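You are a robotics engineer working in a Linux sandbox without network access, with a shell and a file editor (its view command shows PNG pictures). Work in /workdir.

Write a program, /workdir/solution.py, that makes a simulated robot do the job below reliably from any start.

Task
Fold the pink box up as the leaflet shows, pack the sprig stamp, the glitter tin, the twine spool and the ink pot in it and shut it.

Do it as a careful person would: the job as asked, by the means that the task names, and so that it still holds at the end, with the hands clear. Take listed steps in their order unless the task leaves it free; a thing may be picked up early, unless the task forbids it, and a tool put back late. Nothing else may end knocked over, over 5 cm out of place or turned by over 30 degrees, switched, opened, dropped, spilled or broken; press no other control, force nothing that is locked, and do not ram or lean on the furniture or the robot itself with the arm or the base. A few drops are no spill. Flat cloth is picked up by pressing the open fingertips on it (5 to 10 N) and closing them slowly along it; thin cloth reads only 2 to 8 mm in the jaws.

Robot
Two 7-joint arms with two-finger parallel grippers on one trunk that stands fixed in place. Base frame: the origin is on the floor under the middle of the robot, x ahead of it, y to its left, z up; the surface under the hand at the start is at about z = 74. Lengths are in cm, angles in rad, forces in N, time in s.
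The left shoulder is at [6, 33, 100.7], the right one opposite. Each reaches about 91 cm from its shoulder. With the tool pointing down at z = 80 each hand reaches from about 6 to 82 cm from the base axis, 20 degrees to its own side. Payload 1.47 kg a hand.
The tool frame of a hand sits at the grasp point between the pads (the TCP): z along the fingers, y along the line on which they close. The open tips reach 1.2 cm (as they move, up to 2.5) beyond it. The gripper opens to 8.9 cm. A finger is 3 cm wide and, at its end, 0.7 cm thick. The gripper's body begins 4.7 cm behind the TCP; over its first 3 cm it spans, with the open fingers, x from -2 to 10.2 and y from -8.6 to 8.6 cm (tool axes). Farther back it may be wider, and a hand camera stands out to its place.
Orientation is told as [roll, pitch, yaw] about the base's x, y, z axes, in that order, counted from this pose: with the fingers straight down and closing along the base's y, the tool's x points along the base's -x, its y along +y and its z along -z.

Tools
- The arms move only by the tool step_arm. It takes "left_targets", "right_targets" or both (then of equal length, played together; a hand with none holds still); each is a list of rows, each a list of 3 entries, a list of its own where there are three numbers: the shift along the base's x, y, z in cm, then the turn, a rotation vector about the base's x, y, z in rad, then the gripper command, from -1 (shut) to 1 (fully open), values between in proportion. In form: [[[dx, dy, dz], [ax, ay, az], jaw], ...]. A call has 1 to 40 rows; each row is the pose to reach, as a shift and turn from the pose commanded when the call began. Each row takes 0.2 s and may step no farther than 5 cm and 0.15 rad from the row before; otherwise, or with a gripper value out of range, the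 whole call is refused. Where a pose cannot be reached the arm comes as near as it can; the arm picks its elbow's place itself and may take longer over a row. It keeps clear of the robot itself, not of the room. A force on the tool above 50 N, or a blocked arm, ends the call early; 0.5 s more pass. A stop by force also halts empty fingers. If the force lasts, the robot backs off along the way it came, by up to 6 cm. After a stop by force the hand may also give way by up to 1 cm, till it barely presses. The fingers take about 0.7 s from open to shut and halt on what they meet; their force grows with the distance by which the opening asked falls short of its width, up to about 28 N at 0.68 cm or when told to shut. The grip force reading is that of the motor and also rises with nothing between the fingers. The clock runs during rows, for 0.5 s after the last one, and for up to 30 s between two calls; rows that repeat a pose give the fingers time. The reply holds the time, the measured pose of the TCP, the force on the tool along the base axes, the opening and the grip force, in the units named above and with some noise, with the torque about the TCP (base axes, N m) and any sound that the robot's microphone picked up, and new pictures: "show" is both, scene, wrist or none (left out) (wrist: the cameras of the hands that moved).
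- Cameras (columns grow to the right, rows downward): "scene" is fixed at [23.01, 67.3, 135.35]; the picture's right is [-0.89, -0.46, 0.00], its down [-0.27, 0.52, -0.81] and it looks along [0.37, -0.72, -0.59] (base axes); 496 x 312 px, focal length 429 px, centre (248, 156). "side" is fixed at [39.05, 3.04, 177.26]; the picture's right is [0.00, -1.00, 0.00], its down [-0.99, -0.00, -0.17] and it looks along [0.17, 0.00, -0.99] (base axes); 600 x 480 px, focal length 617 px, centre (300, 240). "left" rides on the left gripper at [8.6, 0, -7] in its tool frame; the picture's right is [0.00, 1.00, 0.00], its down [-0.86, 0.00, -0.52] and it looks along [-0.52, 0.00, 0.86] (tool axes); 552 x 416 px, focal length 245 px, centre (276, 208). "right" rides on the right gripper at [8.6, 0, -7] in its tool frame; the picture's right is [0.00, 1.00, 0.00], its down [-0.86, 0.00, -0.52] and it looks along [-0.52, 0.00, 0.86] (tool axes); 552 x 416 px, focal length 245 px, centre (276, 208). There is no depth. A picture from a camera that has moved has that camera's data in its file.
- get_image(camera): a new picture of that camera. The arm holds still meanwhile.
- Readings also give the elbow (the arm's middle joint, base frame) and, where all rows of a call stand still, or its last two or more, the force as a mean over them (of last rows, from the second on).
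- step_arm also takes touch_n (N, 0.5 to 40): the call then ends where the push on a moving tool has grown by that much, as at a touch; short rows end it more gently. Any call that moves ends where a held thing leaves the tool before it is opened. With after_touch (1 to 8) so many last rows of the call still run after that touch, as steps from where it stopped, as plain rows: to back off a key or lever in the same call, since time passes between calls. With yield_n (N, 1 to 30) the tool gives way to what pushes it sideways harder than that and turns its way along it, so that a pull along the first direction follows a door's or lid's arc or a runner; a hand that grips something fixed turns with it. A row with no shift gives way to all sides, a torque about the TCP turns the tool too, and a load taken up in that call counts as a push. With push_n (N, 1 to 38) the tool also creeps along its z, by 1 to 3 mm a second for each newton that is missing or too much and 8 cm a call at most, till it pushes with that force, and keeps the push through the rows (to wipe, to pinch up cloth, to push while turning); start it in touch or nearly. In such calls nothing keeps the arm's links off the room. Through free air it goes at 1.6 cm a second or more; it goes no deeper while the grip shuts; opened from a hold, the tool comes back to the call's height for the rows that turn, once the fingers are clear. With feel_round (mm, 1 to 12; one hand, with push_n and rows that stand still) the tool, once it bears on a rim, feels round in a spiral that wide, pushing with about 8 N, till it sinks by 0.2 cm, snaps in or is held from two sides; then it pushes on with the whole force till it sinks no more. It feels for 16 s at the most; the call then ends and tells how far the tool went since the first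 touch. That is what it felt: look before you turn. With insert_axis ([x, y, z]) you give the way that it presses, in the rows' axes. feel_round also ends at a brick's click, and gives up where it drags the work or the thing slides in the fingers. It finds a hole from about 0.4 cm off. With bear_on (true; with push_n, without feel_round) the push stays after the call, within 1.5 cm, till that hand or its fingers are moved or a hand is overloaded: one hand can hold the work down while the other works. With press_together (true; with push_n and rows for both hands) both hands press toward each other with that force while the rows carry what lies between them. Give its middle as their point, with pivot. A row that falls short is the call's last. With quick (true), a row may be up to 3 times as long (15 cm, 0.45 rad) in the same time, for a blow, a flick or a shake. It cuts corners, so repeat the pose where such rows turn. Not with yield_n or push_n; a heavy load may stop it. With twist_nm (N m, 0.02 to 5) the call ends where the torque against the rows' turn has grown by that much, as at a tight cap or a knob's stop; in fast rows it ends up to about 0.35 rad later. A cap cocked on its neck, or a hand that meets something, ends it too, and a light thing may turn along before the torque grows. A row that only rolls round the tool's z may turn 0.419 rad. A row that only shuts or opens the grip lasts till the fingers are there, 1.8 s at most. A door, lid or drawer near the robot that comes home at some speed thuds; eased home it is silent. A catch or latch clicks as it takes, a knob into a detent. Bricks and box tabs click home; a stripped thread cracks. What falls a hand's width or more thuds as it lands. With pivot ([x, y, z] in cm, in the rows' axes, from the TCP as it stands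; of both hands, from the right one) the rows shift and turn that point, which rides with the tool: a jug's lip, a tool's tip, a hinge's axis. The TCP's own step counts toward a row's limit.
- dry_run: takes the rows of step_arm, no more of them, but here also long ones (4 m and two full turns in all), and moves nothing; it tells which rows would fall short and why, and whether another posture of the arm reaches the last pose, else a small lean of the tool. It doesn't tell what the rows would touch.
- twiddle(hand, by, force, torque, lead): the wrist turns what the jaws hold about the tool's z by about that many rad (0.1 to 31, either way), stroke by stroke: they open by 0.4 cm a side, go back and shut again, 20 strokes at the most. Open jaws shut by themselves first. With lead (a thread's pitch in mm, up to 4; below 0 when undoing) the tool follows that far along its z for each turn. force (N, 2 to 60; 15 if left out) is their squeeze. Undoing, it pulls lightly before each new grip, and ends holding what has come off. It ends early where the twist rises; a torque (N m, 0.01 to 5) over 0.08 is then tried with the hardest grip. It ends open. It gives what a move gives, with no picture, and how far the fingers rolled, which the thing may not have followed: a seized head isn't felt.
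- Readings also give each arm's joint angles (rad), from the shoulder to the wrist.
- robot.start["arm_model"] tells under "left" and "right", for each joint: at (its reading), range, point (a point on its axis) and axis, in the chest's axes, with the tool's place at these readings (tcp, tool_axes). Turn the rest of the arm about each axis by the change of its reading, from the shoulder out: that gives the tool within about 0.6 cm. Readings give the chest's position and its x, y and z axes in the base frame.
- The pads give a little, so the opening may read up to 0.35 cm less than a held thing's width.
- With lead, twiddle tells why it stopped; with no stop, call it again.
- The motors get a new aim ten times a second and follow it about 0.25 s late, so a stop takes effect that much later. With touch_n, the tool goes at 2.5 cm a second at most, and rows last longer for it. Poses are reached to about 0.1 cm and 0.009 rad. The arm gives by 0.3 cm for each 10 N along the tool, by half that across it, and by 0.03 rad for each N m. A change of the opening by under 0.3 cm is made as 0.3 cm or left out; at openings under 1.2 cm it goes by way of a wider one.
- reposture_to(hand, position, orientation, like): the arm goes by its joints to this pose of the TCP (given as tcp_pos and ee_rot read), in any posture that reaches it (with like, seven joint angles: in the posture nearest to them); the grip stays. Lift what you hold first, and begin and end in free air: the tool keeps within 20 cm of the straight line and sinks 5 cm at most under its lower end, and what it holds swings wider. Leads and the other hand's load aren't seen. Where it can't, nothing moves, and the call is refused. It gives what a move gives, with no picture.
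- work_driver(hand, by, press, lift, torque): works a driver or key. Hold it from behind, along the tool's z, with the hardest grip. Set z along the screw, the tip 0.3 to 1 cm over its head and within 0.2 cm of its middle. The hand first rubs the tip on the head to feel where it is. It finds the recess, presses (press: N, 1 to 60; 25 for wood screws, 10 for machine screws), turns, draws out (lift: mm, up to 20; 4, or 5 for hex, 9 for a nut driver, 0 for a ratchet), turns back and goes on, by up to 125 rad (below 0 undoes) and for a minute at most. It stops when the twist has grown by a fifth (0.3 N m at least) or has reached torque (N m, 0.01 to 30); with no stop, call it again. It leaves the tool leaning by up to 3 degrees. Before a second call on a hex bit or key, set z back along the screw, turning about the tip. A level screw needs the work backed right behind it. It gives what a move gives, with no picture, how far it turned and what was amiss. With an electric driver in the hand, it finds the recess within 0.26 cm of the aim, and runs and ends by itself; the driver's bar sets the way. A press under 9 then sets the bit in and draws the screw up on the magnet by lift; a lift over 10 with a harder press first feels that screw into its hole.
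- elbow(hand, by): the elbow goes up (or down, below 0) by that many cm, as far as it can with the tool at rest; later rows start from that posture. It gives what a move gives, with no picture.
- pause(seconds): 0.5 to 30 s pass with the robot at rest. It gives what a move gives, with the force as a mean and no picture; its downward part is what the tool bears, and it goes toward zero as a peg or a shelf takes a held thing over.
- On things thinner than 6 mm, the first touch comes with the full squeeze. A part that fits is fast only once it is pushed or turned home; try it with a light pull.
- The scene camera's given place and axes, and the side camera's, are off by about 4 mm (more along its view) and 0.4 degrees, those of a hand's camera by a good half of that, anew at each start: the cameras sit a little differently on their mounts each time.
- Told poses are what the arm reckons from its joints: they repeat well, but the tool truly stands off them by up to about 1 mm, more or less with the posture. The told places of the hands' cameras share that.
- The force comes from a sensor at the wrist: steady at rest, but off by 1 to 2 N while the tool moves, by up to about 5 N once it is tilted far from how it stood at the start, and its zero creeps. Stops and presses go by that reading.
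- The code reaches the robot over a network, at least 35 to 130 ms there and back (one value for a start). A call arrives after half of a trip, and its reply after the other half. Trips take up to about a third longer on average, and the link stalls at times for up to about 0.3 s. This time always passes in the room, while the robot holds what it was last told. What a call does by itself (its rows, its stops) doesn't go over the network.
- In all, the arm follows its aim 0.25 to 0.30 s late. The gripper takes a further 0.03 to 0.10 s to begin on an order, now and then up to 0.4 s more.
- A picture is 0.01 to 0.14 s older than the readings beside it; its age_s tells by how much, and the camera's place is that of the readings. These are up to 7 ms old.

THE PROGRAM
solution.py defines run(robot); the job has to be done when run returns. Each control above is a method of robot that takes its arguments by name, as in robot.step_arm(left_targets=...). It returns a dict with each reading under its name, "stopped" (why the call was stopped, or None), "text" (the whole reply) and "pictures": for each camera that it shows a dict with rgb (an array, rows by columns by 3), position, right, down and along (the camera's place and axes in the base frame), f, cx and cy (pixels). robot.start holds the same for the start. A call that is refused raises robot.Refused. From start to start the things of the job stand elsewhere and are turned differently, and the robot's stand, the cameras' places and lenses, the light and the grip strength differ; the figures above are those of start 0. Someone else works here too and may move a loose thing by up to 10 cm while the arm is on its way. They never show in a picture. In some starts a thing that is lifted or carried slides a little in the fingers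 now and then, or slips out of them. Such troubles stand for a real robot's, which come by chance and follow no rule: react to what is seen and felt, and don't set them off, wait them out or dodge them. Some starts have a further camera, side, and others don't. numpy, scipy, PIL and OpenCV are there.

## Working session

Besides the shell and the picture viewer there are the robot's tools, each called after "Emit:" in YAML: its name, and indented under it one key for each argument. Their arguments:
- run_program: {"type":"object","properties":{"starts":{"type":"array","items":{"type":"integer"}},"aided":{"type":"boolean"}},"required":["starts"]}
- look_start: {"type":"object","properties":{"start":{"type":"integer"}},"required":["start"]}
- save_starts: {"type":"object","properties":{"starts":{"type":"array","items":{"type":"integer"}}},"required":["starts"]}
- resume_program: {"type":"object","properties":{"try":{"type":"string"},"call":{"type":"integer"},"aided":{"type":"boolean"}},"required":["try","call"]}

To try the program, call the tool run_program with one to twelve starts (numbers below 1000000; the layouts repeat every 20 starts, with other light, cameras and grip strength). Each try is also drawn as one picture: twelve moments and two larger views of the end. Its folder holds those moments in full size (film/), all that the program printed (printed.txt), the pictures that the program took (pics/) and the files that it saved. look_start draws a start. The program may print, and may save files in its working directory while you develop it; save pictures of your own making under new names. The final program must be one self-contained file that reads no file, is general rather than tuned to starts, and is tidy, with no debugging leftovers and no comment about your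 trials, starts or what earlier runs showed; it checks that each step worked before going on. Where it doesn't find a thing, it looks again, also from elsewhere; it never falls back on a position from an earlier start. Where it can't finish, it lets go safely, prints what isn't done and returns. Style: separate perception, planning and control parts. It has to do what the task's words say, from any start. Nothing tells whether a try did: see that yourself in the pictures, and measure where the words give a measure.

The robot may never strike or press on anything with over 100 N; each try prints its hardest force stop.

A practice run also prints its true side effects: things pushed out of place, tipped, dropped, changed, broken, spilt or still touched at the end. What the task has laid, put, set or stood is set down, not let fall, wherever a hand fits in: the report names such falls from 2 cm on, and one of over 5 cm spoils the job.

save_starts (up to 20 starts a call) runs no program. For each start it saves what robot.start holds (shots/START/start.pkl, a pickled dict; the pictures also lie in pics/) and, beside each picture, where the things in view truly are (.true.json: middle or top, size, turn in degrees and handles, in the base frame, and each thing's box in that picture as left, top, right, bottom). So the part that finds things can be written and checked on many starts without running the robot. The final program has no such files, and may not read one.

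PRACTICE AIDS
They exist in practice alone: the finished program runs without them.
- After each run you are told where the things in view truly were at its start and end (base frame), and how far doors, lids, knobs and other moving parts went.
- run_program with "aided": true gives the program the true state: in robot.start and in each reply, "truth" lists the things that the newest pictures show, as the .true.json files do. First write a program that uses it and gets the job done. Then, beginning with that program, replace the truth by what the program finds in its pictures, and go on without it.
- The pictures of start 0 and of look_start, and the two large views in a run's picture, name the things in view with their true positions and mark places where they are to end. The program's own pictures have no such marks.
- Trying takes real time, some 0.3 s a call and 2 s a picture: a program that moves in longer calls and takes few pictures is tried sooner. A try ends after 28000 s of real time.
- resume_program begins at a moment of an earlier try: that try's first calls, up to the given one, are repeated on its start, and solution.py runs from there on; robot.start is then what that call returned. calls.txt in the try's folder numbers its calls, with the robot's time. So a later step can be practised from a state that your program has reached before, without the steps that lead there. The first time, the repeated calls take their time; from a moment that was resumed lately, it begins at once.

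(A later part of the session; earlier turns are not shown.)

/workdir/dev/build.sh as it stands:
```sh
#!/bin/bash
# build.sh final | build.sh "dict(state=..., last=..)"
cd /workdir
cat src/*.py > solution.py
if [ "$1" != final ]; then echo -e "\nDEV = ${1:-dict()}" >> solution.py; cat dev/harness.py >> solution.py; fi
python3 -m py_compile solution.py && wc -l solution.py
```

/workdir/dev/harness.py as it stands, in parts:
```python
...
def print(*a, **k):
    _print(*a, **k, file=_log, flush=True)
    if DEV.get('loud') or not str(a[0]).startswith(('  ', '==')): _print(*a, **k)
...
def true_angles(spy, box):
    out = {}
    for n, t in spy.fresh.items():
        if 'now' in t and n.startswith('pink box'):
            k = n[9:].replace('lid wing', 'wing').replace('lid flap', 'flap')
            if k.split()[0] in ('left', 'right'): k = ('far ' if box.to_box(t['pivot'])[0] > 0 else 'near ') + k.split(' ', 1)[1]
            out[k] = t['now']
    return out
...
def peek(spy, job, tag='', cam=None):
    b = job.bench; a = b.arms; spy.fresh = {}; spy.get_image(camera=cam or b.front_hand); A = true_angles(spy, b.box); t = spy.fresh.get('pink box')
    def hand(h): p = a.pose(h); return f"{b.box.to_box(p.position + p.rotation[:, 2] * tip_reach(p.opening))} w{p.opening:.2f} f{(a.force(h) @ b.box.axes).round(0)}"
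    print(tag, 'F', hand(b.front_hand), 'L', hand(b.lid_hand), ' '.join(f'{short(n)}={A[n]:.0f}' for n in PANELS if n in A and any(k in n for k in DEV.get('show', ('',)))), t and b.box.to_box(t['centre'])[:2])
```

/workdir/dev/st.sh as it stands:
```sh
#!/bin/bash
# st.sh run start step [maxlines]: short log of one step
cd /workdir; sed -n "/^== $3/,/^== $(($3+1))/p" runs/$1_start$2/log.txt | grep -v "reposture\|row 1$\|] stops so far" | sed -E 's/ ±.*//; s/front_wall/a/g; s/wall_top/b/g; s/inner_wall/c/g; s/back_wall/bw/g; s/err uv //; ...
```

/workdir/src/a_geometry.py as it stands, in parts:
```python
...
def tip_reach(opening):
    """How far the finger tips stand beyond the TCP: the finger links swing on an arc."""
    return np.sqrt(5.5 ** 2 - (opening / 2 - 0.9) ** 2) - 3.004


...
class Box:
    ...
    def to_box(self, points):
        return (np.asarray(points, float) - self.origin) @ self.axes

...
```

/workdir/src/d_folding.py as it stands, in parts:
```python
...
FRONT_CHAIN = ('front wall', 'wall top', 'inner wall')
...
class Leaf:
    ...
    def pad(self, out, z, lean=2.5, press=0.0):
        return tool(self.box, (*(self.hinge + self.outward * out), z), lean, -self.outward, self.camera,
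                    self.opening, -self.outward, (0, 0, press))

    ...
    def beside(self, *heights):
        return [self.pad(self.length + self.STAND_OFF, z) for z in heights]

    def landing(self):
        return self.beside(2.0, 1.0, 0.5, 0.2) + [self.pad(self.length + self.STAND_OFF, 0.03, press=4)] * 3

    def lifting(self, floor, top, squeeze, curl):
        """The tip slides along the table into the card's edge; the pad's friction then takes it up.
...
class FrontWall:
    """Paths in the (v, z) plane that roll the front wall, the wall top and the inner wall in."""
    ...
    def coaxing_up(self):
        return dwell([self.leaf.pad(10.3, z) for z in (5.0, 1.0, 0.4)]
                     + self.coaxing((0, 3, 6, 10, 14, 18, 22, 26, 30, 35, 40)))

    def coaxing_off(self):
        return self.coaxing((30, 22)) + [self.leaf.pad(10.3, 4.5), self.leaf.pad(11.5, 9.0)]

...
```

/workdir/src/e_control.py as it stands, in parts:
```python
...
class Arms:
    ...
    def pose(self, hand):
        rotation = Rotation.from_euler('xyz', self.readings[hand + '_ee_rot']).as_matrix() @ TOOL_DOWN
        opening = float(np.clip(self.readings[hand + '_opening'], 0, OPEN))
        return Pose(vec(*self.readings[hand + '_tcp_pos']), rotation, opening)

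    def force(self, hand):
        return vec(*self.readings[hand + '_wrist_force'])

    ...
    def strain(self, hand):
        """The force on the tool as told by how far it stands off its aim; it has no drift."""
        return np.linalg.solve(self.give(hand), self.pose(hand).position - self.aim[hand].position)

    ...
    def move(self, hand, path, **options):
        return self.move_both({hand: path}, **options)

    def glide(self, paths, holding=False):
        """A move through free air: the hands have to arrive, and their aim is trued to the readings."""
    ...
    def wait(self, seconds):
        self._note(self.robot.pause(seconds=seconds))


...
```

```bash
cd /workdir; W=170 dev/st.sh 070 20 2 50; echo ----; W=170 dev/st.sh 070 36 1 40; echo ---; W=200 dev/st.sh 070 36 0 30
```

```text
== 2 (call 149, t 329)
 survey v30 box [54.8 2.8] 268.7 [ 0.05 -0.03] yaw -0.3 a=2/0 b=-2/0 c=-1/-0 Fside=1/? Nside=-0/0
v31 c159 F ag 0.99 [ 0.1 -0.04] yaw -0.5 
 survey v33 box [54.4 3.3] 269.5 [0.02 0.09] yaw 0.5 a=3/0 b=-2/0 c=-2/-0 Fside=0/? Nside=0/0
v34 c168 L ag 0.99 [0.09 0.06] yaw 0.4 
v35 c171 F ag 0.99 [ 0.11 -0.02] yaw -0.0 Fside=2/0
v36 c177 F ag 1.00 [0.02 0.04] yaw -0.1 Nside=2/0
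v37 c183 F ag 0.99 [ 0.01 -0.05] yaw 0.2 a=1/0 b=-0/-0 c=1/-0 Fside=53/52 Nside=53/52
v38 c193 F ag 0.99 [ 0.04 -0.04] yaw 0.2 a=2/0 b=-2/-0 c=1/0 Fside=52/52 Nside=53/52
v39 c203 F ag 0.99 [ 0.02 -0.12] yaw 0.2 a=2/0 b=-2/-0 c=1/-0 Fside=52/52 Nside=52/52
v40 c213 F ag 0.99 [ 0.06 -0.09] yaw 0.2 a=2/0 b=1/1 c=-2/-1 Fside=52/52 Nside=52/52
v41 c223 F ag 0.99 [ 0.06 -0.07] yaw -0.8 a=2/0 b=-1/1 c=0/-1 Fside=52/52 Nside=52/52
v42 c233 F ag 0.99 [ 0.06 -0.09] yaw -0.7 a=1/-0 b=-0/1 c=0/-1 Fside=52/52 Nside=52/52
!!: the front wall does not come off the table
== 2 (call 246, t 548)
 survey v44 box [54.5 3.2] 269.7 [-0. 0.06] yaw -0.3 a=2/0 b=-1/1 c=-2/-1 Fside=50/? Nside=52/52
v45 c250 L ag 0.99 [0.07 0.08] yaw -0.3 
v46 c253 F ag 0.99 [ 0.11 -0.05] yaw -0.6 a=2/0 b=-2/1 c=2/-1 Fside=52/52 Nside=53/52
v47 c263 F ag 0.99 [ 0.02 -0.05] yaw -0.5 a=2/-0 b=0/1 c=-1/-1 Fside=52/52 Nside=53/52
v48 c273 F ag 0.99 [ 0.02 -0.07] yaw -0.4 a=1/-0 b=1/1 c=-1/-1 Fside=52/52 Nside=53/52
v49 c283 F ag 0.99 [ 0.02 -0.05] yaw -0.5 a=2/0 b=3/4 c=-0/-0 Fside=52/52 Nside=52/52
v50 c293 F ag 0.99 [ 0.07 -0.1 ] yaw -0.4 a=29/28 b=7/7 c=-1/1 Fside=52/52 Nside=52/52
v51 c296 F ag 1.00 [0. 0.02] yaw 0.0 Nside=52/52
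v52 c305 L ag 1.00 [0.19 0.06] yaw -0.1 Fside=54/52 Nside=92/91
v53 c310 F ag 1.00 [ 0.15 -0.03] yaw 0.0 Fside=53/52
v54 c316 F ag 0.98 [ 0.17 -0.12] yaw 0.1 a=29/28 b=6/7 c=-1/1 Fside=90/92 Nside=91/92
v55 c322 F ag 0.97 [ 0.15 -1.24] yaw 0.4 a=66/52 b=28/59 c=42/15 Fside=89/92 Fbe=89/104 Nside=90/92 Nbe=91/108
v56 c328 F ag 0.97 [-0.28 0.27] yaw -0.1 a=49/52 b=55/59 c=46/38 Fside=87/90 Nside=95/91
 [331] stopped in row 5 (right hand): the held thing left the tool
 [341] heard: click, click
v57 c352 F ag 0.99 [-0.02 0.05] yaw -0.4 a=88/89 b=99/94 c=90/86 Fside=94/90 Nside=90/90
== 3 (call 353, t 776)
----
== 1 (call 102, t 167)
 survey v24 box [53.6 4.1] 273.4 [ 0.03 -0.07] yaw 0.4 Ffe=1/? Fbe=0/? Nfe=1/0 Nbe=-4/0
v25 c107 F ag 0.99 [-0.02 -0.08] yaw 0.4 
 survey v27 box [53.7 3.9] 271.9 [ 0.03 -0.15] yaw 0.9 Ffe=1/? Fbe=1/? Nfe=2/0 Nbe=-4/0
v28 c116 L ag 1.00 [ 0.2 -0.14] yaw 0.6 
v29 c119 F ag 0.99 [-0.07 0.21] yaw 1.1 Ffe=1/0
v30 c129 F ag 0.99 [-0.07 0.2 ] yaw 0.7 Ffe=89/90
v31 c132 F ag 0.99 [-0.08 -0.19] yaw 0.6 Nfe=0/0
v32 c142 F ag 0.99 [-0.1 -0.12] yaw 1.0 Nfe=89/90
v33 c150 F ag 0.98 [-0.1 -0.07] yaw 0.6 
v34 c154 L ag 1.00 [0.22 0.42] yaw 0.9 Fbe=-1/0
v35 c164 L ag 0.99 [0.23 0.43] yaw 0.9 Fbe=-1/-0
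v36 c174 L ag 1.00 [0.19 0.48] yaw 1.0 Fbe=9/10
v37 c184 L ag 1.00 [0.25 0.5 ] yaw 1.0 Fbe=12/14
v38 c194 L ag 1.00 [0.22 0.46] yaw 1.1 Fbe=13/15
!!: the far back ear does not stand
== 1 (call 207, t 458)
 survey v40 box [53.9 3.9] 272.1 [-0.03 -0.12] yaw 0.1 Ffe=89/? Fbe=90/? Nfe=88/90 Nbe=-3/0
v41 c211 L ag 0.99 [ 0.06 -0.22] yaw 0.3 
v42 c214 F ag 0.99 [-0.07 0.13] yaw 0.2 Ffe=90/90
v43 c217 F ag 0.99 [-0.11 -0.19] yaw 0.2 Nfe=89/90
v44 c225 F ag 0.99 [-0.07 -0.11] yaw -0.3 
v45 c229 L ag 1.00 [0.22 0.41] yaw 0.1 Fbe=89/89
v46 c232 L ag 1.00 [ 0.07 -0.22] yaw 0.2 Nbe=-1/0
v47 c242 L ag 1.00 [-0.03 -0.18] yaw 0.7 Nbe=92/92
== 2 (call 248, t 542)
---
== 0 (call 1, t 1)
 survey v2 box [51.4 2.7] 299.0 [0.09 0.02] yaw 0.0 sta[ 53. -34.]e0.4/0.86 tin[63. 28.]e0.5/0.83 spo[ 83. -28.]e0.4/0.76 pot[56. 34.]e0.4/0.75
 pick v3 right sprig stamp [ 53.31 -34.5 ] yaw 308 tilt 0 w 4.00 [ 0.31 -0.1 ]
!!: the fingers did not close on the glitter tin
== 0 (call 34, t 44)
 survey v6 box [51.5 2.6] 299.0 [0.1 0.19] yaw -0.0 sta[ 45. -42.]e0.4/0.92 tin[57. 27.]e0.6/0.81 spo[ 83. -28.]e0.4/0.79 pot[56. 35.]e0.4/0.75
 pick v7 left glitter tin [56.45 27.18] yaw 54 tilt 0 w 4.24 [-0.15 0.38]
v8 c52 F ag 0.99 [0. 0.23] yaw 0.1 
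 survey v10 box [52.8 3.6] 281.7 [0.07 0.07] yaw -0.3 sta[ 45. -42.]e0.3/0.92 tin[46. 33.]e0.5/0.82 spo[ 83. -28.]e0.4/0.81 pot[56. 35.]e0.4/0.75
v11 c62 F ag 0.99 [-0.02 0.26] yaw -0.4 
 survey v13 box [53.3 4.3] 275.7 [-0.08 -0.36] yaw -0.3 sta[ 45. -42.]e0.4/0.92 tin[46. 33.]e0.5/0.81 spo[ 83. -28.]e0.4/0.78 pot[56. 35.]e0.5/0.75
v14 c72 F ag 0.99 [-0.07 0.3 ] yaw -0.4 
 survey v16 box [53.6 4.2] 273.0 [ 0.05 -0.2 ] yaw 0.0 sta[ 45. -42.]e0.4/0.91 spo[ 83. -28.]e0.4/0.82 tin[46. 33.]e0.5/0.81 pot[56. 35.]e0.5/0.75
 calib v22 [-0.02 -0.06] yaw 0.4 [-0.22 -0.06 -0.24 -0.17 -0.02 -0.66] [-0.35 0.01 -0.33 0.1 0.44 -0.52] edge 35.3 ends -48 48 [73.55 10.5 ]
== 1 (call 102, t 167)
```

```bash
cd /workdir; cat src/c_planning.py; sed -n 1,241p src/a_geometry.py
```

```text
# ======================================================================================
# Planning: travel and the items
# ======================================================================================

Grasp = namedtuple('Grasp', 'yaw tilt width')


def heading(rotation, hand):
    """The tool's turn about the vertical, counted within the range of that hand's wrist."""
    _, _, z, w = Rotation.from_matrix(rotation @ TOOL_DOWN).as_quat()
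    return HANDS[hand] * ((HANDS[hand] * np.degrees(2 * np.arctan2(z, w)) + 50) % 360 - 50)


def orientation(yaw, pitch=0.0):
    return about_z(yaw) @ spin((0, np.radians(pitch), 0)) @ TOOL_DOWN


def between(hand, start, end):
    """A straight way to a pose that turns the wrist the way round that it can go."""
    yaws = [heading(pose.rotation, hand) for pose in (start, end)]
    leans = [turn_between(TOOL_DOWN, about_z(-yaw) @ pose.rotation) for yaw, pose in zip(yaws, (start, end))]
    count = 1 + int(max(abs(yaws[1] - yaws[0]) / 7.5, np.linalg.norm(end.position - start.position) / 3.5))
    return [Pose(start.position + (end.position - start.position) * t,
                 about_z(yaws[0] + (yaws[1] - yaws[0]) * t) @ spin(leans[0] + (leans[1] - leans[0]) * t) @ TOOL_DOWN,
                 end.opening) for t in np.arange(1, count + 1) / count]


def through(hand, poses):
    legs = [(start, end) for start, end in zip(poses, poses[1:])
            if not (np.allclose(start.position, end.position) and np.allclose(start.rotation, end.rotation))]
    return [pose for leg in legs for pose in between(hand, *leg)] or poses[-1:]


def shifted(pose, shift):
    return pose._replace(position=pose.position + shift, load=None)


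def at_height(pose, height):
    """The pose raised, where it is lower, to a height above the table."""
    return shifted(pose, UP * max(0.0, TABLE_Z + height - pose.position[2]))


def rest_pose(hand):
    """Out of the way, with the camera over the table's near edge and a view of that half of it."""
    return Pose(vec(40, 27 * HANDS[hand], TABLE_Z + 36), orientation(10 * HANDS[hand], 8), OPEN)


class Obstacles:
    """What a hand has to keep clear of."""

    def __init__(self, room, box, items=()):
        self.room = room
        shares = np.linspace(0, 1, 12)[:, None, None]
        clouds = []
        for outline in box.outlines().values():
            rim = (outline + (np.roll(outline, -1, 0) - outline) * shares).reshape(-1, 3)
            clouds += [outline.mean(0) + (rim - outline.mean(0)) * k for k in (1.0, 0.75, 0.5, 0.25)]
        for item in items:
            shape = ITEMS[item.name]
            clouds += [item.position + footprint(shape, item.yaw) + UP * shape.height * k for k in (0.5, 1.0)]
        points = np.vstack(clouds)
        self.tree = cKDTree(np.vstack([points[points[:, 2] > TABLE_Z + 0.5], np.zeros((1, 3))]))

    def clearance(self, poses):
        points = np.vstack([part for pose in poses for part in hand_parts(pose)])
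        return min(self.room.distance(points).min(), self.tree.query(points, distance_upper_bound=5.0)[0].min())

    def clearest(self, ways, enough=2.0):
        """The first of the ways that is clear enough, or else the clearest."""
        clearances = []
        for way in ways:
            clearances.append(self.clearance(way))
            if clearances[-1] >= enough:
                break
        return ways[int(np.argmax(clearances))]


def travel_path(hand, start, goal, obstacles):
    """Up, across and down to a pose, as low as is clear; where need be, in front of the leaflet."""
    front = obstacles.room.leaflet.origin[0] - 12
    ways = []
    for height in (12, 18, 26):
        top, over = at_height(start, height), at_height(goal, height)
        for detour in ([], [shifted(pose, vec(min(0.0, front - pose.position[0]), 0, 0)) for pose in (top, over)]):
            ways.append(through(hand, [top] + detour + [over]))
    way = obstacles.clearest(ways)
    lift = [at_height(start, way[0].position[2] - TABLE_Z)] if start.position[2] < TABLE_Z + 11 else []
    return lift + way + between(hand, way[-1], goal)


def grasp_pose(grasp, place, slack=0.0, height=0.0):
    """The hand round an item whose foot is at a place, the lowest finger corner just off the surface."""
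    rotation = orientation(grasp.yaw, grasp.tilt)
    along = rotation[:, 2]
    tip = place + along * (1, 1, 0) + UP * (0.35 + 1.55 * abs(sin(grasp.tilt)) + height)
    return Pose(tip - along * tip_reach(grasp.width), rotation, float(np.clip(grasp.width + slack, 0, OPEN)))


def grasp_choices(hand, item, shoulder, obstacles):
    """Grasps that keep clear, the upright ones first. A tilt leans the hand back toward its shoulder."""
    shape = ITEMS[item.name]
    bearing = np.degrees(np.arctan2(*(item.position - shoulder)[1::-1]))
    if shape.round:
        turns = [(bearing + 15 * k, shape.width) for k in range(24)]
    else:
        turns = [(item.yaw + 90 * k, shape.length if k % 2 else shape.width) for k in range(4)]
    choices = []
    for yaw, width in turns:
        facing = cos(yaw - bearing)
        turn = HANDS[hand] * heading(orientation(yaw), hand)
        if not -25 < turn < 280:
            continue
        twist = turn - HANDS[hand] * bearing
        for tilt in (0, 10, 20, 30, 40, 50) if abs(facing) > 0.45 else (0,):
            grasp = Grasp(yaw, -tilt * np.sign(facing), width)
            pose = grasp_pose(grasp, item.position, 2.4)
            if np.vstack(hand_parts(pose)[4:])[:, 2].min() > TABLE_Z + 1.5:
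                room = min(obstacles.clearance([pose, shifted(pose, 6 * UP)]), 2.0)
                if room > 0.5:
                    cost = tilt + 8 * (2 - room) + abs(twist - 60) / 30 + 20 * (width > shape.width)
                    choices.append((cost, grasp))
    return [grasp for _, grasp in sorted(choices)]


def carry_path(hand, start, goal, obstacles):
    """A low way for a held item: straight, or out to the side and along a lane nearer to the robot.

    It leads over the top only where no low way is clear.
    """
    room, s = obstacles.room, HANDS[hand]
    ways = [between(hand, start, goal)]
    for out in (-99, 30, 35, 40):
        wide = shifted(start, vec(0, s * max(0.0, out - s * start.position[1]), 0))
        for lane in (room.leaflet.origin[0] - 11, min(goal.position[0], start.position[0]), room.edge + 4):
            first, second = (shifted(pose, vec(min(0.0, lane - pose.position[0]), 0, 0)) for pose in (wide, goal))
            for rotation in (start.rotation, goal.rotation, TOOL_DOWN):
                ways.append(through(hand, [start, wide, first, first._replace(rotation=rotation),
                                           second._replace(rotation=rotation), second, goal]))
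    at_ends = obstacles.clearance([start, goal]) - 0.2
    low = obstacles.clearest(ways, min(at_ends, 1.8))
    high = [through(hand, [start, at_height(start, z), at_height(goal, z), goal]) for z in (12, 20, 28)]
    return obstacles.clearest([low] + high, min(at_ends, 0.9))


BLANK_MIDDLE = 6.9
WORK_ZONE = [(-17.5, 17.5, -17, 38), (-10, 10, -21, 0), (-4, 7, -24, 43.5)]


def work_place(box, room):
    """The box square to the table, between the near edge and the leaflet, where both hands reach all of it."""
    side = np.sign(sin(box['yaw']))
    strip = room.leaflet.origin[0] - room.edge
    x = room.edge + np.clip(min(0.48 * strip, 54 - room.edge), 14.2, 20)
    return box.having({'x': x, 'y': -side * np.interp(x, (44, 56), (BLANK_MIDDLE, 3.0)),
                       'yaw': box['yaw'] + wrap(90 * side - box['yaw'])})


def slide_stages(box, goal):
    """The box on its way to a place: it turns about the blank's middle first, then it shifts."""
    middle = box.to_world((0, BLANK_MIDDLE, 0))
    turned = []
    for yaw in np.linspace(box['yaw'], goal['yaw'], 2 + int(abs(goal['yaw'] - box['yaw']) / 4))[1:]:
        x, y, _ = middle - BLANK_MIDDLE * vec(cos(yaw), sin(yaw), 0)
        turned.append(box.having({'x': x, 'y': y, 'yaw': yaw}))
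    start = turned[-1].origin
    count = 2 + int(np.linalg.norm(goal.origin - start) / 1.2)
    return turned + [goal.having({'x': x, 'y': y}) for x, y, _ in np.linspace(start, goal.origin, count)[1:]]


def room_to_spare(points, box, goal):
    """How far points on the table are from all that the blank sweeps and the hands need at its place."""
    def outside(local, u0, u1, v0, v1):
        u, v = local[..., 0], local[..., 1]
        return np.hypot(np.maximum(0, np.maximum(u0 - u, u - u1)), np.maximum(0, np.maximum(v0 - v, v - v1)))

    gaps = [outside(goal.to_box(points), *zone) for zone in WORK_ZONE]
    gaps += [outside(stage.to_box(points), *zone) for stage in [box] + slide_stages(box, goal)
             for zone in ((-13.6, 13.6, -14, 27.5), (-9, 9, -18.3, 32))]
    return np.min(gaps, 0)


def is_in_the_way(item, box, goal):
    return room_to_spare(item.position, box, goal) < ITEMS[item.name].length / 2


def parking_places(hand, item, others, room, box, goal, reach=74.5):
    """Free places on a hand's side of the table, the best first: roomy, near by and not far out."""
    places = block((room.edge + 5, reach), HANDS[hand] * vec(15, 54), (TABLE_Z, TABLE_Z), 1.5)[::2]
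    places = places[[room.on_table(place, 3.5) for place in places]]
    spare = np.minimum(room_to_spare(places, box, goal), room.distance(places) - 4)
    for other in others:
        spare = np.minimum(spare, np.linalg.norm(places - other.position, axis=1) - 4)
    cost = (np.linalg.norm(places - item.position, axis=1) + 20 * np.maximum(0, 5.5 - spare)
            + 5 * np.maximum(0, places[:, 0] - 66))
    order = np.argsort(cost)
    return places[order][spare[order] > ITEMS[item.name].length / 2 + 0.5]
"""Folds the pink mailer box, packs the four craft items in it and shuts it.

Parts: geometry, perception, planning, control and the job itself.
Lengths are in cm, forces in N and angles in degrees. The box frame has its origin on the table
under the middle of the base, u across the blank (away from the robot), v toward the lid and z up.
"""
import re
from collections import namedtuple
from contextlib import suppress

import cv2
import numpy as np
from scipy.spatial import cKDTree
from scipy.spatial.transform import Rotation

# ======================================================================================
# Geometry
# ======================================================================================

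TABLE_Z = 74.0
TABLE_DEPTH = 59.0
CARD = 0.3
HALF = CARD / 2
OPEN = 8.89
HANDS = {'left': 1, 'right': -1}
SIDES = {'far': 1, 'near': -1}
TOOL_DOWN = np.diag([-1.0, 1.0, -1.0])

Pose = namedtuple('Pose', 'position rotation opening load', defaults=[None])
Panel = namedtuple('Panel', 'parent hinge outward outline')
Shape = namedtuple('Shape', 'width length height round')

ITEMS = {
    'sprig stamp': Shape(4.0, 5.5, 2.2, False),
    'glitter tin': Shape(4.3, 4.3, 2.0, True),
    'twine spool': Shape(3.4, 3.4, 2.0, True),
    'ink pot': Shape(3.6, 3.6, 2.1, True),
}


def vec(*values):
    return np.array(values, float)


def sin(angle):
    return np.sin(np.radians(angle))


def cos(angle):
    return np.cos(np.radians(angle))


def unit(v):
    return np.asarray(v, float) / np.linalg.norm(v)


def wrap(angle, period=360.0):
    return (angle + period / 2) % period - period / 2


def spin(rotvec):
    return Rotation.from_rotvec(rotvec).as_matrix()


def about_z(angle):
    return np.array([[cos(angle), -sin(angle), 0], [sin(angle), cos(angle), 0], [0, 0, 1]])


def turn_between(start, end):
    return Rotation.from_matrix(end @ start.T).as_rotvec()


def tip_reach(opening):
    """How far the finger tips stand beyond the TCP: the finger links swing on an arc."""
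    return np.sqrt(5.5 ** 2 - (opening / 2 - 0.9) ** 2) - 3.004


def block(xs, ys, zs, pitch=2.0):
    """A grid of points that fills a cuboid."""
    axes = [np.linspace(lo, hi, int(abs(hi - lo) / pitch) + 2) for lo, hi in (xs, ys, zs)]
    return np.stack(np.meshgrid(*axes), -1).reshape(-1, 3)


def footprint(shape, yaw):
    """Points round an item's foot; yaw is that of its long side."""
    if shape.round:
        ring = [(cos(a), sin(a), 0) for a in range(0, 360, 20)]
    else:
        ring = [(a, b, 0) for a in (-1, 0, 1) for b in (-1, 0, 1)]
    return np.array(ring) * (shape.length / 2, shape.width / 2, 0) @ about_z(yaw).T


def finger_parts(opening):
    """Convex point clouds of the fingers and their knuckles, in the tool frame."""
    tip, pad = tip_reach(opening), opening / 2
    parts = []
    for s in (-1, 1):
        parts.append(np.vstack([block((-1.6, 1.6), (s * pad, s * (pad + 0.7)), (tip - 0.9, tip)),
                                block((-1.6, 1.6), (s * pad, s * (pad + 1.4)), (tip - 4.6, tip - 0.9))]))
        parts.append(np.vstack([block((-1.9, 1.9), (s * pad, s * (pad + 2.0)), (tip - 6.0, tip - 4.6)),
                                block((-1.9, 1.9), (s * pad, s * (0.77 * pad + 5.2)), (tip - 9.5, tip - 6.0))]))
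    return parts


HAND_BODY = [block((-3.8, 3.8), (-6.0, 6.0), (-17.0, -7.0)),
             block((2.0, 10.2), (-3.0, 3.0), (-11.0, -4.7)),
             block((-5.5, 5.0), (-5.0, 5.0), (-32.0, -11.0), 3.0)]


def hand_parts(pose):
    """Convex point clouds of a hand at a pose, in the base frame; the fingers come first."""
    return [part @ pose.rotation.T + pose.position for part in finger_parts(pose.opening) + HAND_BODY]


def _blank():
    def mirrored(half):
        return half + [(-u, v) for u, v in reversed(half)]

    panels = {
        'base': Panel(None, (0, 8.17), (0, -1), mirrored([(8.65, 8.17), (8.65, -8.15)])),
        'front wall': Panel('base', (0, -8.15), (0, -1), mirrored([(8.7, -8.15), (8.7, -12.65)])),
        'wall top': Panel('front wall', (0, -12.65), (0, -1), mirrored([(8.3, -12.65), (8.3, -13.33)])),
        'inner wall': Panel('wall top', (0, -13.33), (0, -1), mirrored(
            [(8.3, -13.33), (7.9, -17.62), (6.3, -17.62), (6.3, -17.92), (3.0, -17.92), (3.0, -17.62)])),
        'back wall': Panel(None, (0, 8.17), (0, 1), mirrored([(8.6, 8.17), (8.6, 12.67)])),
        'lid': Panel('back wall', (0, 12.67), (0, 1), mirrored([(8.2, 12.67), (8.2, 27.97)])),
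        'flap': Panel('lid', (0, 27.97), (0, 1), mirrored([(7.6, 27.97), (6.5, 31.6)])),
    }
    for name, s in SIDES.items():
        def sided(points):
            return [(s * u, v) for u, v in points]

        side = name + ' side'
        panels[side] = Panel('base', (s * 8.65, 0), (s, 0), sided(
            [(8.65, -7.82), (13.1, -7.82), (13.1, 7.82), (8.65, 7.82)]))
        panels[name + ' front ear'] = Panel(side, (0, -7.82), (0, -1), sided(
            [(8.95, -7.82), (12.95, -7.82), (12.95, -11.7), (12.0, -13.65), (8.95, -13.65)]))
        panels[name + ' back ear'] = Panel(side, (0, 7.82), (0, 1), sided(
            [(8.95, 7.82), (12.95, 7.82), (12.95, 11.2), (12.0, 13.0), (8.95, 13.0)]))
        panels[name + ' wing'] = Panel('lid', (s * 8.2, 0), (s, 0), sided(
            [(8.2, 13.3), (9.5, 13.6), (10.5, 14.8), (11.2, 15.8), (11.85, 17.2), (11.85, 25.8), (8.2, 27.2)]))
    return {name: Panel(p.parent, vec(*p.hinge, HALF), vec(*p.outward, 0),
                        np.array([(u, v, HALF) for u, v in p.outline])) for name, p in panels.items()}


PANELS = _blank()
UP = vec(0, 0, 1)


class Box:
    """Where the box lies (x, y, and yaw of its v axis) and the angle of the crease of each panel.

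    The base counts as a panel that can tip up about its back crease.
    """

    def __init__(self, values, handed=None):
        self.values = {**dict.fromkeys(PANELS, 0.0), **values}
        yaw = self.values['yaw']
        self.handed = handed or (1 if sin(yaw) > 0 else -1)
        self.origin = vec(self.values['x'], self.values['y'], TABLE_Z)
        self.axes = np.stack([self.handed * vec(sin(yaw), -cos(yaw), 0), vec(cos(yaw), sin(yaw), 0), UP], 1)

    def __getitem__(self, name):
        return self.values[name]

    def having(self, values):
        return Box({**self.values, **values}, self.handed)

    def moved(self, u, v):
        x, y, _ = self.to_world((u, v, 0))
        return self.having({'x': x, 'y': y})

    def to_world(self, points):
        return np.asarray(points, float) @ self.axes.T + self.origin

    def to_box(self, points):
        return (np.asarray(points, float) - self.origin) @ self.axes

    def placements(self):
        """For each panel, the matrix and shift that carry flat-blank points into the base frame."""
        placed = {None: (self.axes, self.origin)}
        for name, panel in PANELS.items():
            matrix, shift = placed[panel.parent]
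            angle = self.values[name]
            if angle:
                o = panel.outward
                fold = (np.eye(3) + (cos(angle) - 1) * (np.outer(o, o) + np.outer(UP, UP))
                        + sin(angle) * (np.outer(UP, o) - np.outer(o, UP)))
                matrix, shift = matrix @ fold, shift + matrix @ (panel.hinge - fold @ panel.hinge)
            placed[name] = matrix, shift
        return placed

    def outlines(self, eye=None):
        """The outline of each panel in the base frame; with an eye, that of the face turned to it."""
        placed, result = self.placements(), {}
        for name, panel in PANELS.items():
            matrix, shift = placed[name]
            result[name] = panel.outline @ matrix.T + shift
            if eye is not None:
                result[name] += matrix[:, 2] * HALF * np.sign((eye - result[name][0]) @ matrix[:, 2])
        return result


class Leaflet:
    """The standing leaflet: the middle of its bottom edge and its yaw. It leans back."""
    WIDTH, SLOPE, LEAN = 42.4, 30.4, 30.0

    def __init__(self, x, y, yaw):
        self.origin, self.axes = vec(x, y, TABLE_Z), about_z(yaw)

    def on_board(self, points):
        """Base-frame places of (across, up the slope) points."""
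        across, up = np.asarray(points, float).T
        return np.stack([up * sin(self.LEAN), across, up * cos(self.LEAN)], 1) @ self.axes.T + self.origin

    def board(self, margin=0.0):
        a, h = self.WIDTH / 2 + margin, self.SLOPE + margin
        return self.on_board([(-a, -margin), (a, -margin), (a, h), (-a, h)])

    def distance(self, points):
        """How far each point stays outside the leaflet and the room behind it."""
        depth, across, z = ((np.atleast_2d(points) - self.origin) @ self.axes).T
        return np.max([z * sin(self.LEAN) - depth * cos(self.LEAN), np.abs(across) - self.WIDTH / 2,
                       z - self.SLOPE * cos(self.LEAN)], 0)


class Room(namedtuple('Room', 'edge right left leaflet')):
    """The x of the table's near edge, the y of its two ends, and the leaflet. A wall stands behind."""

    def on_table(self, point, margin=0.0):
        return (self.edge + margin < point[0] < self.edge + TABLE_DEPTH - margin
                and self.right + margin < point[1] < self.left - margin)

    def distance(self, points):
        return np.minimum(self.leaflet.distance(points), self.edge + TABLE_DEPTH - np.atleast_2d(points)[:, 0])

    def backdrop(self):
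        """The leaflet, the wall and the floor, as polygons."""
        wall = [(self.edge + TABLE_DEPTH, y, TABLE_Z + z) for y, z in ((-200, 0), (200, 0), (200, 99), (-200, 99))]
        floor = [(self.edge - gap, y, TABLE_Z) for gap, y in ((9, -200), (9, 200), (200, 200), (200, -200))]
        return [self.leaflet.board(1.0), np.array(wall), np.array(floor)]
```

```bash
cd /workdir; cat > dev/x.py <<'E'
def rd(tag):
    p = arms.pose(F); b = bench.box
    tip = b.to_box(p.position + p.rotation[:, 2] * tip_reach(p.opening))
    print(tag, tip, 'w%.2f' % p.opening, 'f', (arms.force(F) @ b.axes).round(1), 's', (arms.strain(F) @ b.axes).round(1), 'M', (np.array(arms.readings[F + '_moment']) @ b.axes).round(2))
for squeeze in (0.6, 0.9):
    wall = FrontWall(bench.box); leaf = wall.leaf
    arms.glide({F: leaf.beside(9.0, 4.0)}); rd('above')
    arms.move(F, leaf.landing()); rd('landed')
    floor = arms.pose(F).position[2] - leaf.pad(0, 0).position[2]; print('floor', floor)
    path = leaf.lifting(np.clip(floor, -0.15, 0.2), 40, squeeze, 0.5)
    arms.move(F, path[:8]); rd('in')
    for k in range(8, 13):
        arms.move(F, [path[k]] * 2); rd(k); peek(spy, job)
    arms.move(F, leaf.beside(4.0, 9.0))
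E
dev/build.sh "dict(state='/workdir/runs/070_start20/v037.pkl', snippet='/workdir/dev/x.py', show=('front wall','wall top','inner'))"
```

```text
2215 solution.py
```

Emit:
resume_program:
  try: "070_start20"
  call: 183
  aided: true

```text
start 20: the program ran to its end; ended at 436 s after 28 calls; force stops 0; side effects: kit box is still touched; picture: runs/079_start20/film.png
truly, at the start (base frame, cm): pink box middle [54.3, -2.1, 74.1], turned 157.0 degrees; sprig stamp middle [63.8, -23.6, 75.1], turned 163.0 degrees; pink box inside top [54.2, -2.3, 74.3], turned 157.0 degrees; glitter tin middle [68.3, 29.3, 75.0], turned -11.0 degrees; twine spool middle [73.9, -31.1, 75.0], turned -50.0 degrees; ink pot middle [59.1, 29.6, 75.0], turned 159.0 degrees; pink box left lid wing middle [55.4, -25.0, 74.1], turned to 0.0 degrees (shut 90.0, open 0.0); pink box lid middle [46.4, -20.9, 74.1], turned to -0.0 degrees (shut 90.0, open 0.0); pink box lid flap middle [42.7, -29.6, 74.1], turned to 0.0 degrees (shut 90.0, open 0.0); pink box left back ear middle [60.3, -15.9, 74.1], turned to 0.0 degrees (shut 90.0, open 0.0); pink box back wall middle [50.2, -11.8, 74.1], turned to -0.0 degrees (shut 90.0, open 0.0); pink box right lid wing middle [37.1, -17.3, 74.1], turned to 0.0 degrees (shut 90.0, open 0.0); pink box left side middle [64.3, -6.4, 74.1], turned to 0.0 degrees (shut 90.0, open 0.0); pink box right back ear middle [40.2, -7.5, 74.1], turned to 0.0 degrees (shut 90.0, open 0.0); pink box right side middle [44.2, 2.1, 74.1], turned to 0.0 degrees (shut 90.0, open 0.0); pink box left front ear middle [68.5, 3.5, 74.1], turned to -0.0 degrees (shut 90.0, open 0.0)
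truly, at the end (base frame, cm): pink box middle [54.5, 3.2, 74.1], turned 180.0 degrees; sprig stamp middle [65.6, -43.5, 75.1], turned 163.0 degrees; pink box inside top [54.5, 3.1, 74.3], turned 180.0 degrees; glitter tin middle [68.3, 29.3, 75.0], turned -11.0 degrees; twine spool middle [73.9, -31.1, 75.0], turned -50.0 degrees; ink pot middle [59.1, 29.6, 75.0], turned 159.0 degrees; pink box back wall middle [54.4, -7.2, 74.2], turned to 0.0 degrees (shut 90.0, open 0.0); pink box left back ear middle [62.4, -4.7, 77.5], turned to 88.6 degrees (shut 90.0, open 0.0); pink box right back ear middle [46.4, -4.5, 77.5], turned to 89.9 degrees (shut 90.0, open 0.0); pink box wall top middle [54.6, 16.2, 74.2], turned to -0.1 degrees (shut 90.0, open 0.0); pink box inner wall middle [54.6, 18.8, 74.2], turned to 0.1 degrees (shut 90.0, open 0.0); pink box front wall middle [54.6, 13.7, 74.2], turned to 0.1 degrees (shut 90.0, open 0.0); pink box left front ear middle [62.3, 11.0, 77.7], turned to 90.0 degrees (shut 90.0, open 0.0); pink box right front ear middle [46.8, 11.1, 77.7], turned to 90.5 degrees (shut 90.0, open 0.0); pink box left side middle [64.5, 3.2, 75.9], turned to 52.1 degrees (shut 90.0, open 0.0); pink box right side middle [44.4, 3.3, 75.9], turned to 52.0 degrees (shut 90.0, open 0.0)
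truly, parts that move: pink box left lid wing turns from 90 (shut) to 0 (open) degrees: 0 at the start, 0 to 0 on the way, 0 at the end; pink box lid turns from 90 (shut) to 0 (open) degrees: -0 at the start, -0 to -0 on the way, -0 at the end; pink box lid flap turns from 90 (shut) to 0 (open) degrees: 0 at the start, 0 to 0 on the way, 0 at the end; pink box left back ear turns from 90 (shut) to 0 (open) degrees: 0 at the start, 0 to 148.8 on the way, 88.6 at the end; pink box back wall turns from 90 (shut) to 0 (open) degrees: -0 at the start, -0 to -0 on the way, 0 at the end; pink box right lid wing turns from 90 (shut) to 0 (open) degrees: 0 at the start, 0 to 0.1 on the way, 0.1 at the end; pink box left side turns from 90 (shut) to 0 (open) degrees: 0 at the start, 0 to 90.5 on the way, 52.1 at the end; pink box right back ear turns from 90 (shut) to 0 (open) degrees: 0 at the start, 0 to 150.9 on the way, 89.9 at the end
08   0.27] w8.87 f[ 1. -6. -0.] L [0.16 6.15 0.5 ] w0.00 f[-2. -1. 26.] front_wall=0 wall_top=-0 inner_wall=-0 [-0.01  0.05]
9 [  0.1  -13.03   0.53] w8.87 f [ 0.2 -5.3 -0.8] s [ 2.  -4.5 -2.2] M [-0.   -0.04  0.01]
 F [  0.1  -13.03   0.53] w8.87 f[ 0. -5. -1.] L [0.16 6.16 0.5 ] w0.00 f[-2. -1. 26.] front_wall=1 wall_top=0 inner_wall=0 [-0.01  0.15]
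10 [  0.1  -12.93   1.38] w8.87 f [ 0.8 -4.8 -0.6] s [ 1.2 -4.5 -0.5] M [ 0.01 -0.01 -0.01]
 F [  0.1  -12.93   1.38] w8.87 f[ 1. -5. -1.] L [0.16 6.17 0.5 ] w0.00 f[-2. -0. 26.] front_wall=4 wall_top=3 inner_wall=2 [-0.01  0.15]
11 [  0.08 -12.77   2.19] w8.87 f [-0.5 -4.8 -1. ] s [ 1.6 -4.9 -2.1] M [-0.02  0.02  0.02]
 F [  0.08 -12.77   2.19] w8.87 f[-0. -5. -1.] L [0.16 6.18 0.5 ] w0.00 f[-2. -1. 26.] front_wall=7 wall_top=5 inner_wall=4 [-0.01  0.15]
12 [  0.08 -12.48   3.05] w8.87 f [-0.7 -5.7 -0.6] s [ 1.3 -5.3 -1.9] M [ 0.01 -0.02  0.04]
 F [  0.08 -12.48   3.05] w8.87 f[-1. -6. -1.] L [0.16 6.19 0.5 ] w0.00 f[-2. -1. 26.] front_wall=10 wall_top=8 inner_wall=7 [-0.01  0.15]
above [  0.06 -13.91   4.18] w8.87 f [-0.1  0.  -0.5] s [ 0.9 -1.1 -0.3] M [-0.01 -0.03  0.01]
landed [  0.06 -13.93   0.21] w8.89 f [-1.2 -0.9  4.4] s [ 1.  -1.2  3.6] M [ 0.2  -0.12  0.05]
floor 0.01614205730965068
in [  0.12 -13.     0.2 ] w8.89 f [-0.2 -8.6  4.1] s [ 0.5 -7.8  3.3] M [ 0.25 -0.12  0.  ]
8 [  0.12 -12.98   0.22] w8.89 f [-0.2 -8.1  0.4] s [ 1.9 -7.2 -2.1] M [ 0.04 -0.01  0.02]
 F [  0.12 -12.98   0.22] w8.89 f[-0. -8.  0.] L [0.19 6.2  0.5 ] w0.00 f[-2.  0. 26.] front_wall=0 wall_top=-0 inner_wall=0 [-0.01  0.15]
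9 [  0.13 -12.95   0.53] w8.87 f [-0.  -7.8 -0.6] s [ 2.  -7.  -1.8] M [0.   0.01 0.01]
 F [  0.13 -12.95   0.53] w8.87 f[-0. -8. -1.] L [0.19 6.22 0.5 ] w0.00 f[-2.  0. 26.] front_wall=1 wall_top=1 inner_wall=0 [-0.01  0.15]
10 [  0.11 -12.89   1.3 ] w8.89 f [ 0.2 -7.1 -0.3] s [ 1.3 -7.4 -1.2] M [ 0.05 -0.    0.  ]
 F [  0.11 -12.89   1.3 ] w8.89 f[ 0. -7. -0.] L [0.2  6.23 0.5 ] w0.00 f[-2.  0. 26.] front_wall=4 wall_top=3 inner_wall=3 [-0.01  0.15]
11 [  0.1  -12.65   2.18] w8.89 f [ 0.9 -7.7  0.5] s [ 1.1 -7.  -1. ] M [ 0.08 -0.06 -0.01]
 F [  0.1  -12.65   2.18] w8.89 f[ 1. -8.  0.] L [0.2  6.24 0.5 ] w0.00 f[-2.  0. 26.] front_wall=6 wall_top=6 inner_wall=6 [-0.01  0.25]
12 [  0.13 -12.37   3.07] w8.89 f [-0.4 -7.9  0.5] s [ 0.9 -7.6  0.1] M [ 0.08 -0.05  0.04]
 F [  0.13 -12.37   3.07] w8.89 f[-0. -8.  0.] L [0.2  6.27 0.52] w0.00 f[-2.  1. 26.] front_wall=9 wall_top=9 inner_wall=9 [-0.01  0.25]
```

```bash
cd /workdir; cat > dev/x.py <<'E'
def rd(tag):
    peek(spy, job, tag)
for squeeze in (0.6, 0.9):
    wall = FrontWall(bench.box); leaf = wall.leaf
    arms.glide({F: leaf.beside(9.0, 4.0)})
    arms.move(F, leaf.landing())
    floor = arms.pose(F).position[2] - leaf.pad(0, 0).position[2]; print('floor', floor)
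    path = leaf.lifting(np.clip(floor, -0.15, 0.2), 40, squeeze, 0.5)
    if squeeze < 0.7:
        arms.move(F, path[:13] + [path[12]]); rd(12)
        for k in range(13, 16):
            arms.move(F, [path[k]] * 2); rd(k)
    else:
        arms.move(F, path); rd('whole')
    arms.wait(1); rd('waited')
    up = wall.coaxing_up()
    arms.move(F, up[:3] + [up[2]]); rd('down')
    arms.move(F, up[3:8] + [up[7]]); rd('coax')
    arms.move(F, leaf.beside(4.0, 9.0)); rd('off')
E
dev/build.sh "dict(state='/workdir/runs/070_start20/v037.pkl', snippet='/workdir/dev/x.py', show=('front wall','wall top','inner'))"
```

```text
2215 solution.py
```

Emit:
resume_program:
  try: "070_start20"
  call: 183
  aided: true

```text
start 20: the program ran to its end; ended at 442 s after 30 calls; force stops 0; side effects: kit box is still touched; picture: runs/080_start20/film.png
truly, at the start (base frame, cm): pink box middle [54.3, -2.1, 74.1], turned 157.0 degrees; sprig stamp middle [63.8, -23.6, 75.1], turned 163.0 degrees; pink box inside top [54.2, -2.3, 74.3], turned 157.0 degrees; glitter tin middle [68.3, 29.3, 75.0], turned -11.0 degrees; twine spool middle [73.9, -31.1, 75.0], turned -50.0 degrees; ink pot middle [59.1, 29.6, 75.0], turned 159.0 degrees; pink box left lid wing middle [55.4, -25.0, 74.1], turned to 0.0 degrees (shut 90.0, open 0.0); pink box lid middle [46.4, -20.9, 74.1], turned to -0.0 degrees (shut 90.0, open 0.0); pink box lid flap middle [42.7, -29.6, 74.1], turned to 0.0 degrees (shut 90.0, open 0.0); pink box left back ear middle [60.3, -15.9, 74.1], turned to 0.0 degrees (shut 90.0, open 0.0); pink box back wall middle [50.2, -11.8, 74.1], turned to -0.0 degrees (shut 90.0, open 0.0); pink box right lid wing middle [37.1, -17.3, 74.1], turned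 to 0.0 degrees (shut 90.0, open 0.0); pink box left side middle [64.3, -6.4, 74.1], turned to 0.0 degrees (shut 90.0, open 0.0); pink box right back ear middle [40.2, -7.5, 74.1], turned to 0.0 degrees (shut 90.0, open 0.0); pink box right side middle [44.2, 2.1, 74.1], turned to 0.0 degrees (shut 90.0, open 0.0); pink box left front ear middle [68.5, 3.5, 74.1], turned to -0.0 degrees (shut 90.0, open 0.0)
truly, at the end (base frame, cm): pink box middle [54.5, 3.3, 74.1], turned 179.0 degrees; sprig stamp middle [65.6, -43.5, 75.1], turned 163.0 degrees; pink box inside top [54.5, 3.1, 74.3], turned 179.0 degrees; glitter tin middle [68.3, 29.3, 75.0], turned -11.0 degrees; twine spool middle [73.9, -31.1, 75.0], turned -50.0 degrees; ink pot middle [59.1, 29.6, 75.0], turned 159.0 degrees; pink box back wall middle [54.4, -7.1, 74.1], turned to 0.0 degrees (shut 90.0, open 0.0); pink box left back ear middle [62.4, -4.7, 77.5], turned to 88.6 degrees (shut 90.0, open 0.0); pink box right back ear middle [46.4, -4.5, 77.5], turned to 89.9 degrees (shut 90.0, open 0.0); pink box inner wall middle [54.6, 18.8, 74.6], turned to 0.9 degrees (shut 90.0, open 0.0); pink box wall top middle [54.6, 16.3, 74.2], turned to 7.6 degrees (shut 90.0, open 0.0); pink box front wall middle [54.6, 13.7, 74.1], turned to -0.0 degrees (shut 90.0, open 0.0); pink box left front ear middle [62.3, 11.0, 77.7], turned to 90.0 degrees (shut 90.0, open 0.0); pink box right front ear middle [46.8, 11.2, 77.7], turned to 90.5 degrees (shut 90.0, open 0.0); pink box left side middle [64.5, 3.2, 75.9], turned to 52.1 degrees (shut 90.0, open 0.0); pink box right side middle [44.4, 3.4, 75.9], turned to 52.0 degrees (shut 90.0, open 0.0)
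truly, parts that move: pink box left lid wing turns from 90 (shut) to 0 (open) degrees: 0 at the start, 0 to 0 on the way, 0 at the end; pink box lid turns from 90 (shut) to 0 (open) degrees: -0 at the start, -0 to -0 on the way, -0 at the end; pink box lid flap turns from 90 (shut) to 0 (open) degrees: 0 at the start, 0 to 0 on the way, 0 at the end; pink box left back ear turns from 90 (shut) to 0 (open) degrees: 0 at the start, 0 to 88.6 on the way, 88.6 at the end; pink box back wall turns from 90 (shut) to 0 (open) degrees: -0 at the start, -0 to -0 on the way, 0 at the end; pink box right lid wing turns from 90 (shut) to 0 (open) degrees: 0 at the start, 0 to 0 on the way, 0 at the end; pink box left side turns from 90 (shut) to 0 (open) degrees: 0 at the start, 0 to 52.1 on the way, 52.1 at the end; pink box right back ear turns from 90 (shut) to 0 (open) degrees: 0 at the start, 0 to 90 on the way, 89.9 at the end
floor 0.01614205730965068
12 F [  0.07 -12.49   3.1 ] w8.87 f[-0. -6. -0.] L [0.17 6.16 0.5 ] w0.00 f[-2. -1. 26.] front_wall=10 wall_top=8 inner_wall=7 [-0.01  0.15]
13 F [  0.08 -11.97   4.08] w8.87 f[ 0. -6.  0.] L [0.17 6.17 0.5 ] w0.00 f[-2. -1. 26.] front_wall=14 wall_top=12 inner_wall=10 [-0.01  0.15]
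14 F [  0.05 -10.94   4.94] w8.87 f[-0. -0. -1.] L [0.17 6.18 0.5 ] w0.00 f[-2. -1. 26.] front_wall=0 wall_top=-0 inner_wall=0 [-0.01  0.15]
15 F [  0.02 -10.21   5.61] w8.87 f[-0. -1. -1.] L [0.17 6.18 0.5 ] w0.00 f[-2. -1. 26.] front_wall=0 wall_top=-0 inner_wall=0 [-0.01  0.15]
waited F [  0.07 -10.25   5.63] w8.87 f[-0. -0. -1.] L [0.18 6.18 0.5 ] w0.00 f[-2. -0. 26.] front_wall=0 wall_top=-0 inner_wall=0 [-0.01  0.15]
down F [  0.03 -14.04   0.56] w8.87 f[-0. -0. -1.] L [0.18 6.18 0.5 ] w0.00 f[-2. -0. 26.] front_wall=0 wall_top=-0 inner_wall=0 [-0.01  0.15]
coax F [  0.08 -12.2    3.14] w8.87 f[-0. -0. -1.] L [0.18 6.18 0.5 ] w0.00 f[-2. -1. 26.] front_wall=0 wall_top=-0 inner_wall=0 [-0.01  0.15]
off F [  0.04 -13.89   9.23] w8.87 f[-0. -1. -0.] L [0.18 6.18 0.5 ] w0.00 f[-2. -1. 26.] front_wall=0 wall_top=-0 inner_wall=0 [-0.01  0.15]
floor 0.03614205730966091
whole F [  0.05 -10.     5.48] w8.87 f[-0. -0. -0.] L [0.2  6.22 0.51] w0.00 f[-2. -0. 26.] front_wall=0 wall_top=5 inner_wall=-2 [-0.01  0.15]
waited F [  0.05 -10.01   5.47] w8.87 f[ 0. -0. -1.] L [0.2  6.22 0.51] w0.00 f[-2.  0. 26.] front_wall=0 wall_top=5 inner_wall=-2 [-0.01  0.15]
down F [  0.05 -14.08   0.56] w8.87 f[-0. -0. -1.] L [0.2  6.22 0.51] w0.00 f[-2. -0. 26.] front_wall=0 wall_top=5 inner_wall=-2 [-0.01  0.15]
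coax F [  0.06 -12.14   3.1 ] w8.87 f[-0. -0. -1.] L [0.2  6.22 0.51] w0.00 f[-2. -0. 26.] front_wall=-0 wall_top=8 inner_wall=1 [-0.01  0.15]
off F [  0.02 -13.9    9.22] w8.87 f[-0. -0. -1.] L [0.2  6.22 0.51] w0.00 f[-1. -0. 26.] front_wall=-0 wall_top=8 inner_wall=1 [-0.01  0.15]
```

```bash
cd /workdir; cat > dev/x.py <<'E'
def rd(tag):
    spy.fresh = {}; spy.get_image(camera=F); A = true_angles(spy, bench.box); p = arms.pose(F); b = bench.box
    print(tag, b.to_box(p.position + p.rotation[:, 2] * tip_reach(p.opening))[1:], (arms.force(F) @ b.axes).round(1)[1:], [round(A.get(n, -99)) for n in FRONT_CHAIN])
squeeze, curl, top = 0.6, 1.6, 40
wall = FrontWall(bench.box); leaf = wall.leaf
arms.glide({F: leaf.beside(9.0, 4.0)})
arms.move(F, leaf.landing())
floor = arms.pose(F).position[2] - leaf.pad(0, 0).position[2]
path = leaf.lifting(np.clip(floor, -0.15, 0.2), top, squeeze, curl)
arms.move(F, path[:12] + [path[11]]); rd(11)
for k in range(12, 16):
    arms.move(F, [path[k]] * 2); rd(k)
arms.wait(1); rd('waited')
up = wall.coaxing_up()
arms.move(F, up[:3] + [up[2]]); rd('down')
arms.move(F, up[3:8] + [up[7]]); rd('coax')
arms.move(F, up[8:]); rd('coax')
arms.wait(4); arms.move(F, wall.coaxing_off()); rd('off')
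E
dev/build.sh "dict(state='/workdir/runs/070_start20/v037.pkl', snippet='/workdir/dev/x.py', show=('front wall','wall top','inner'))"
```

```text
2215 solution.py
```

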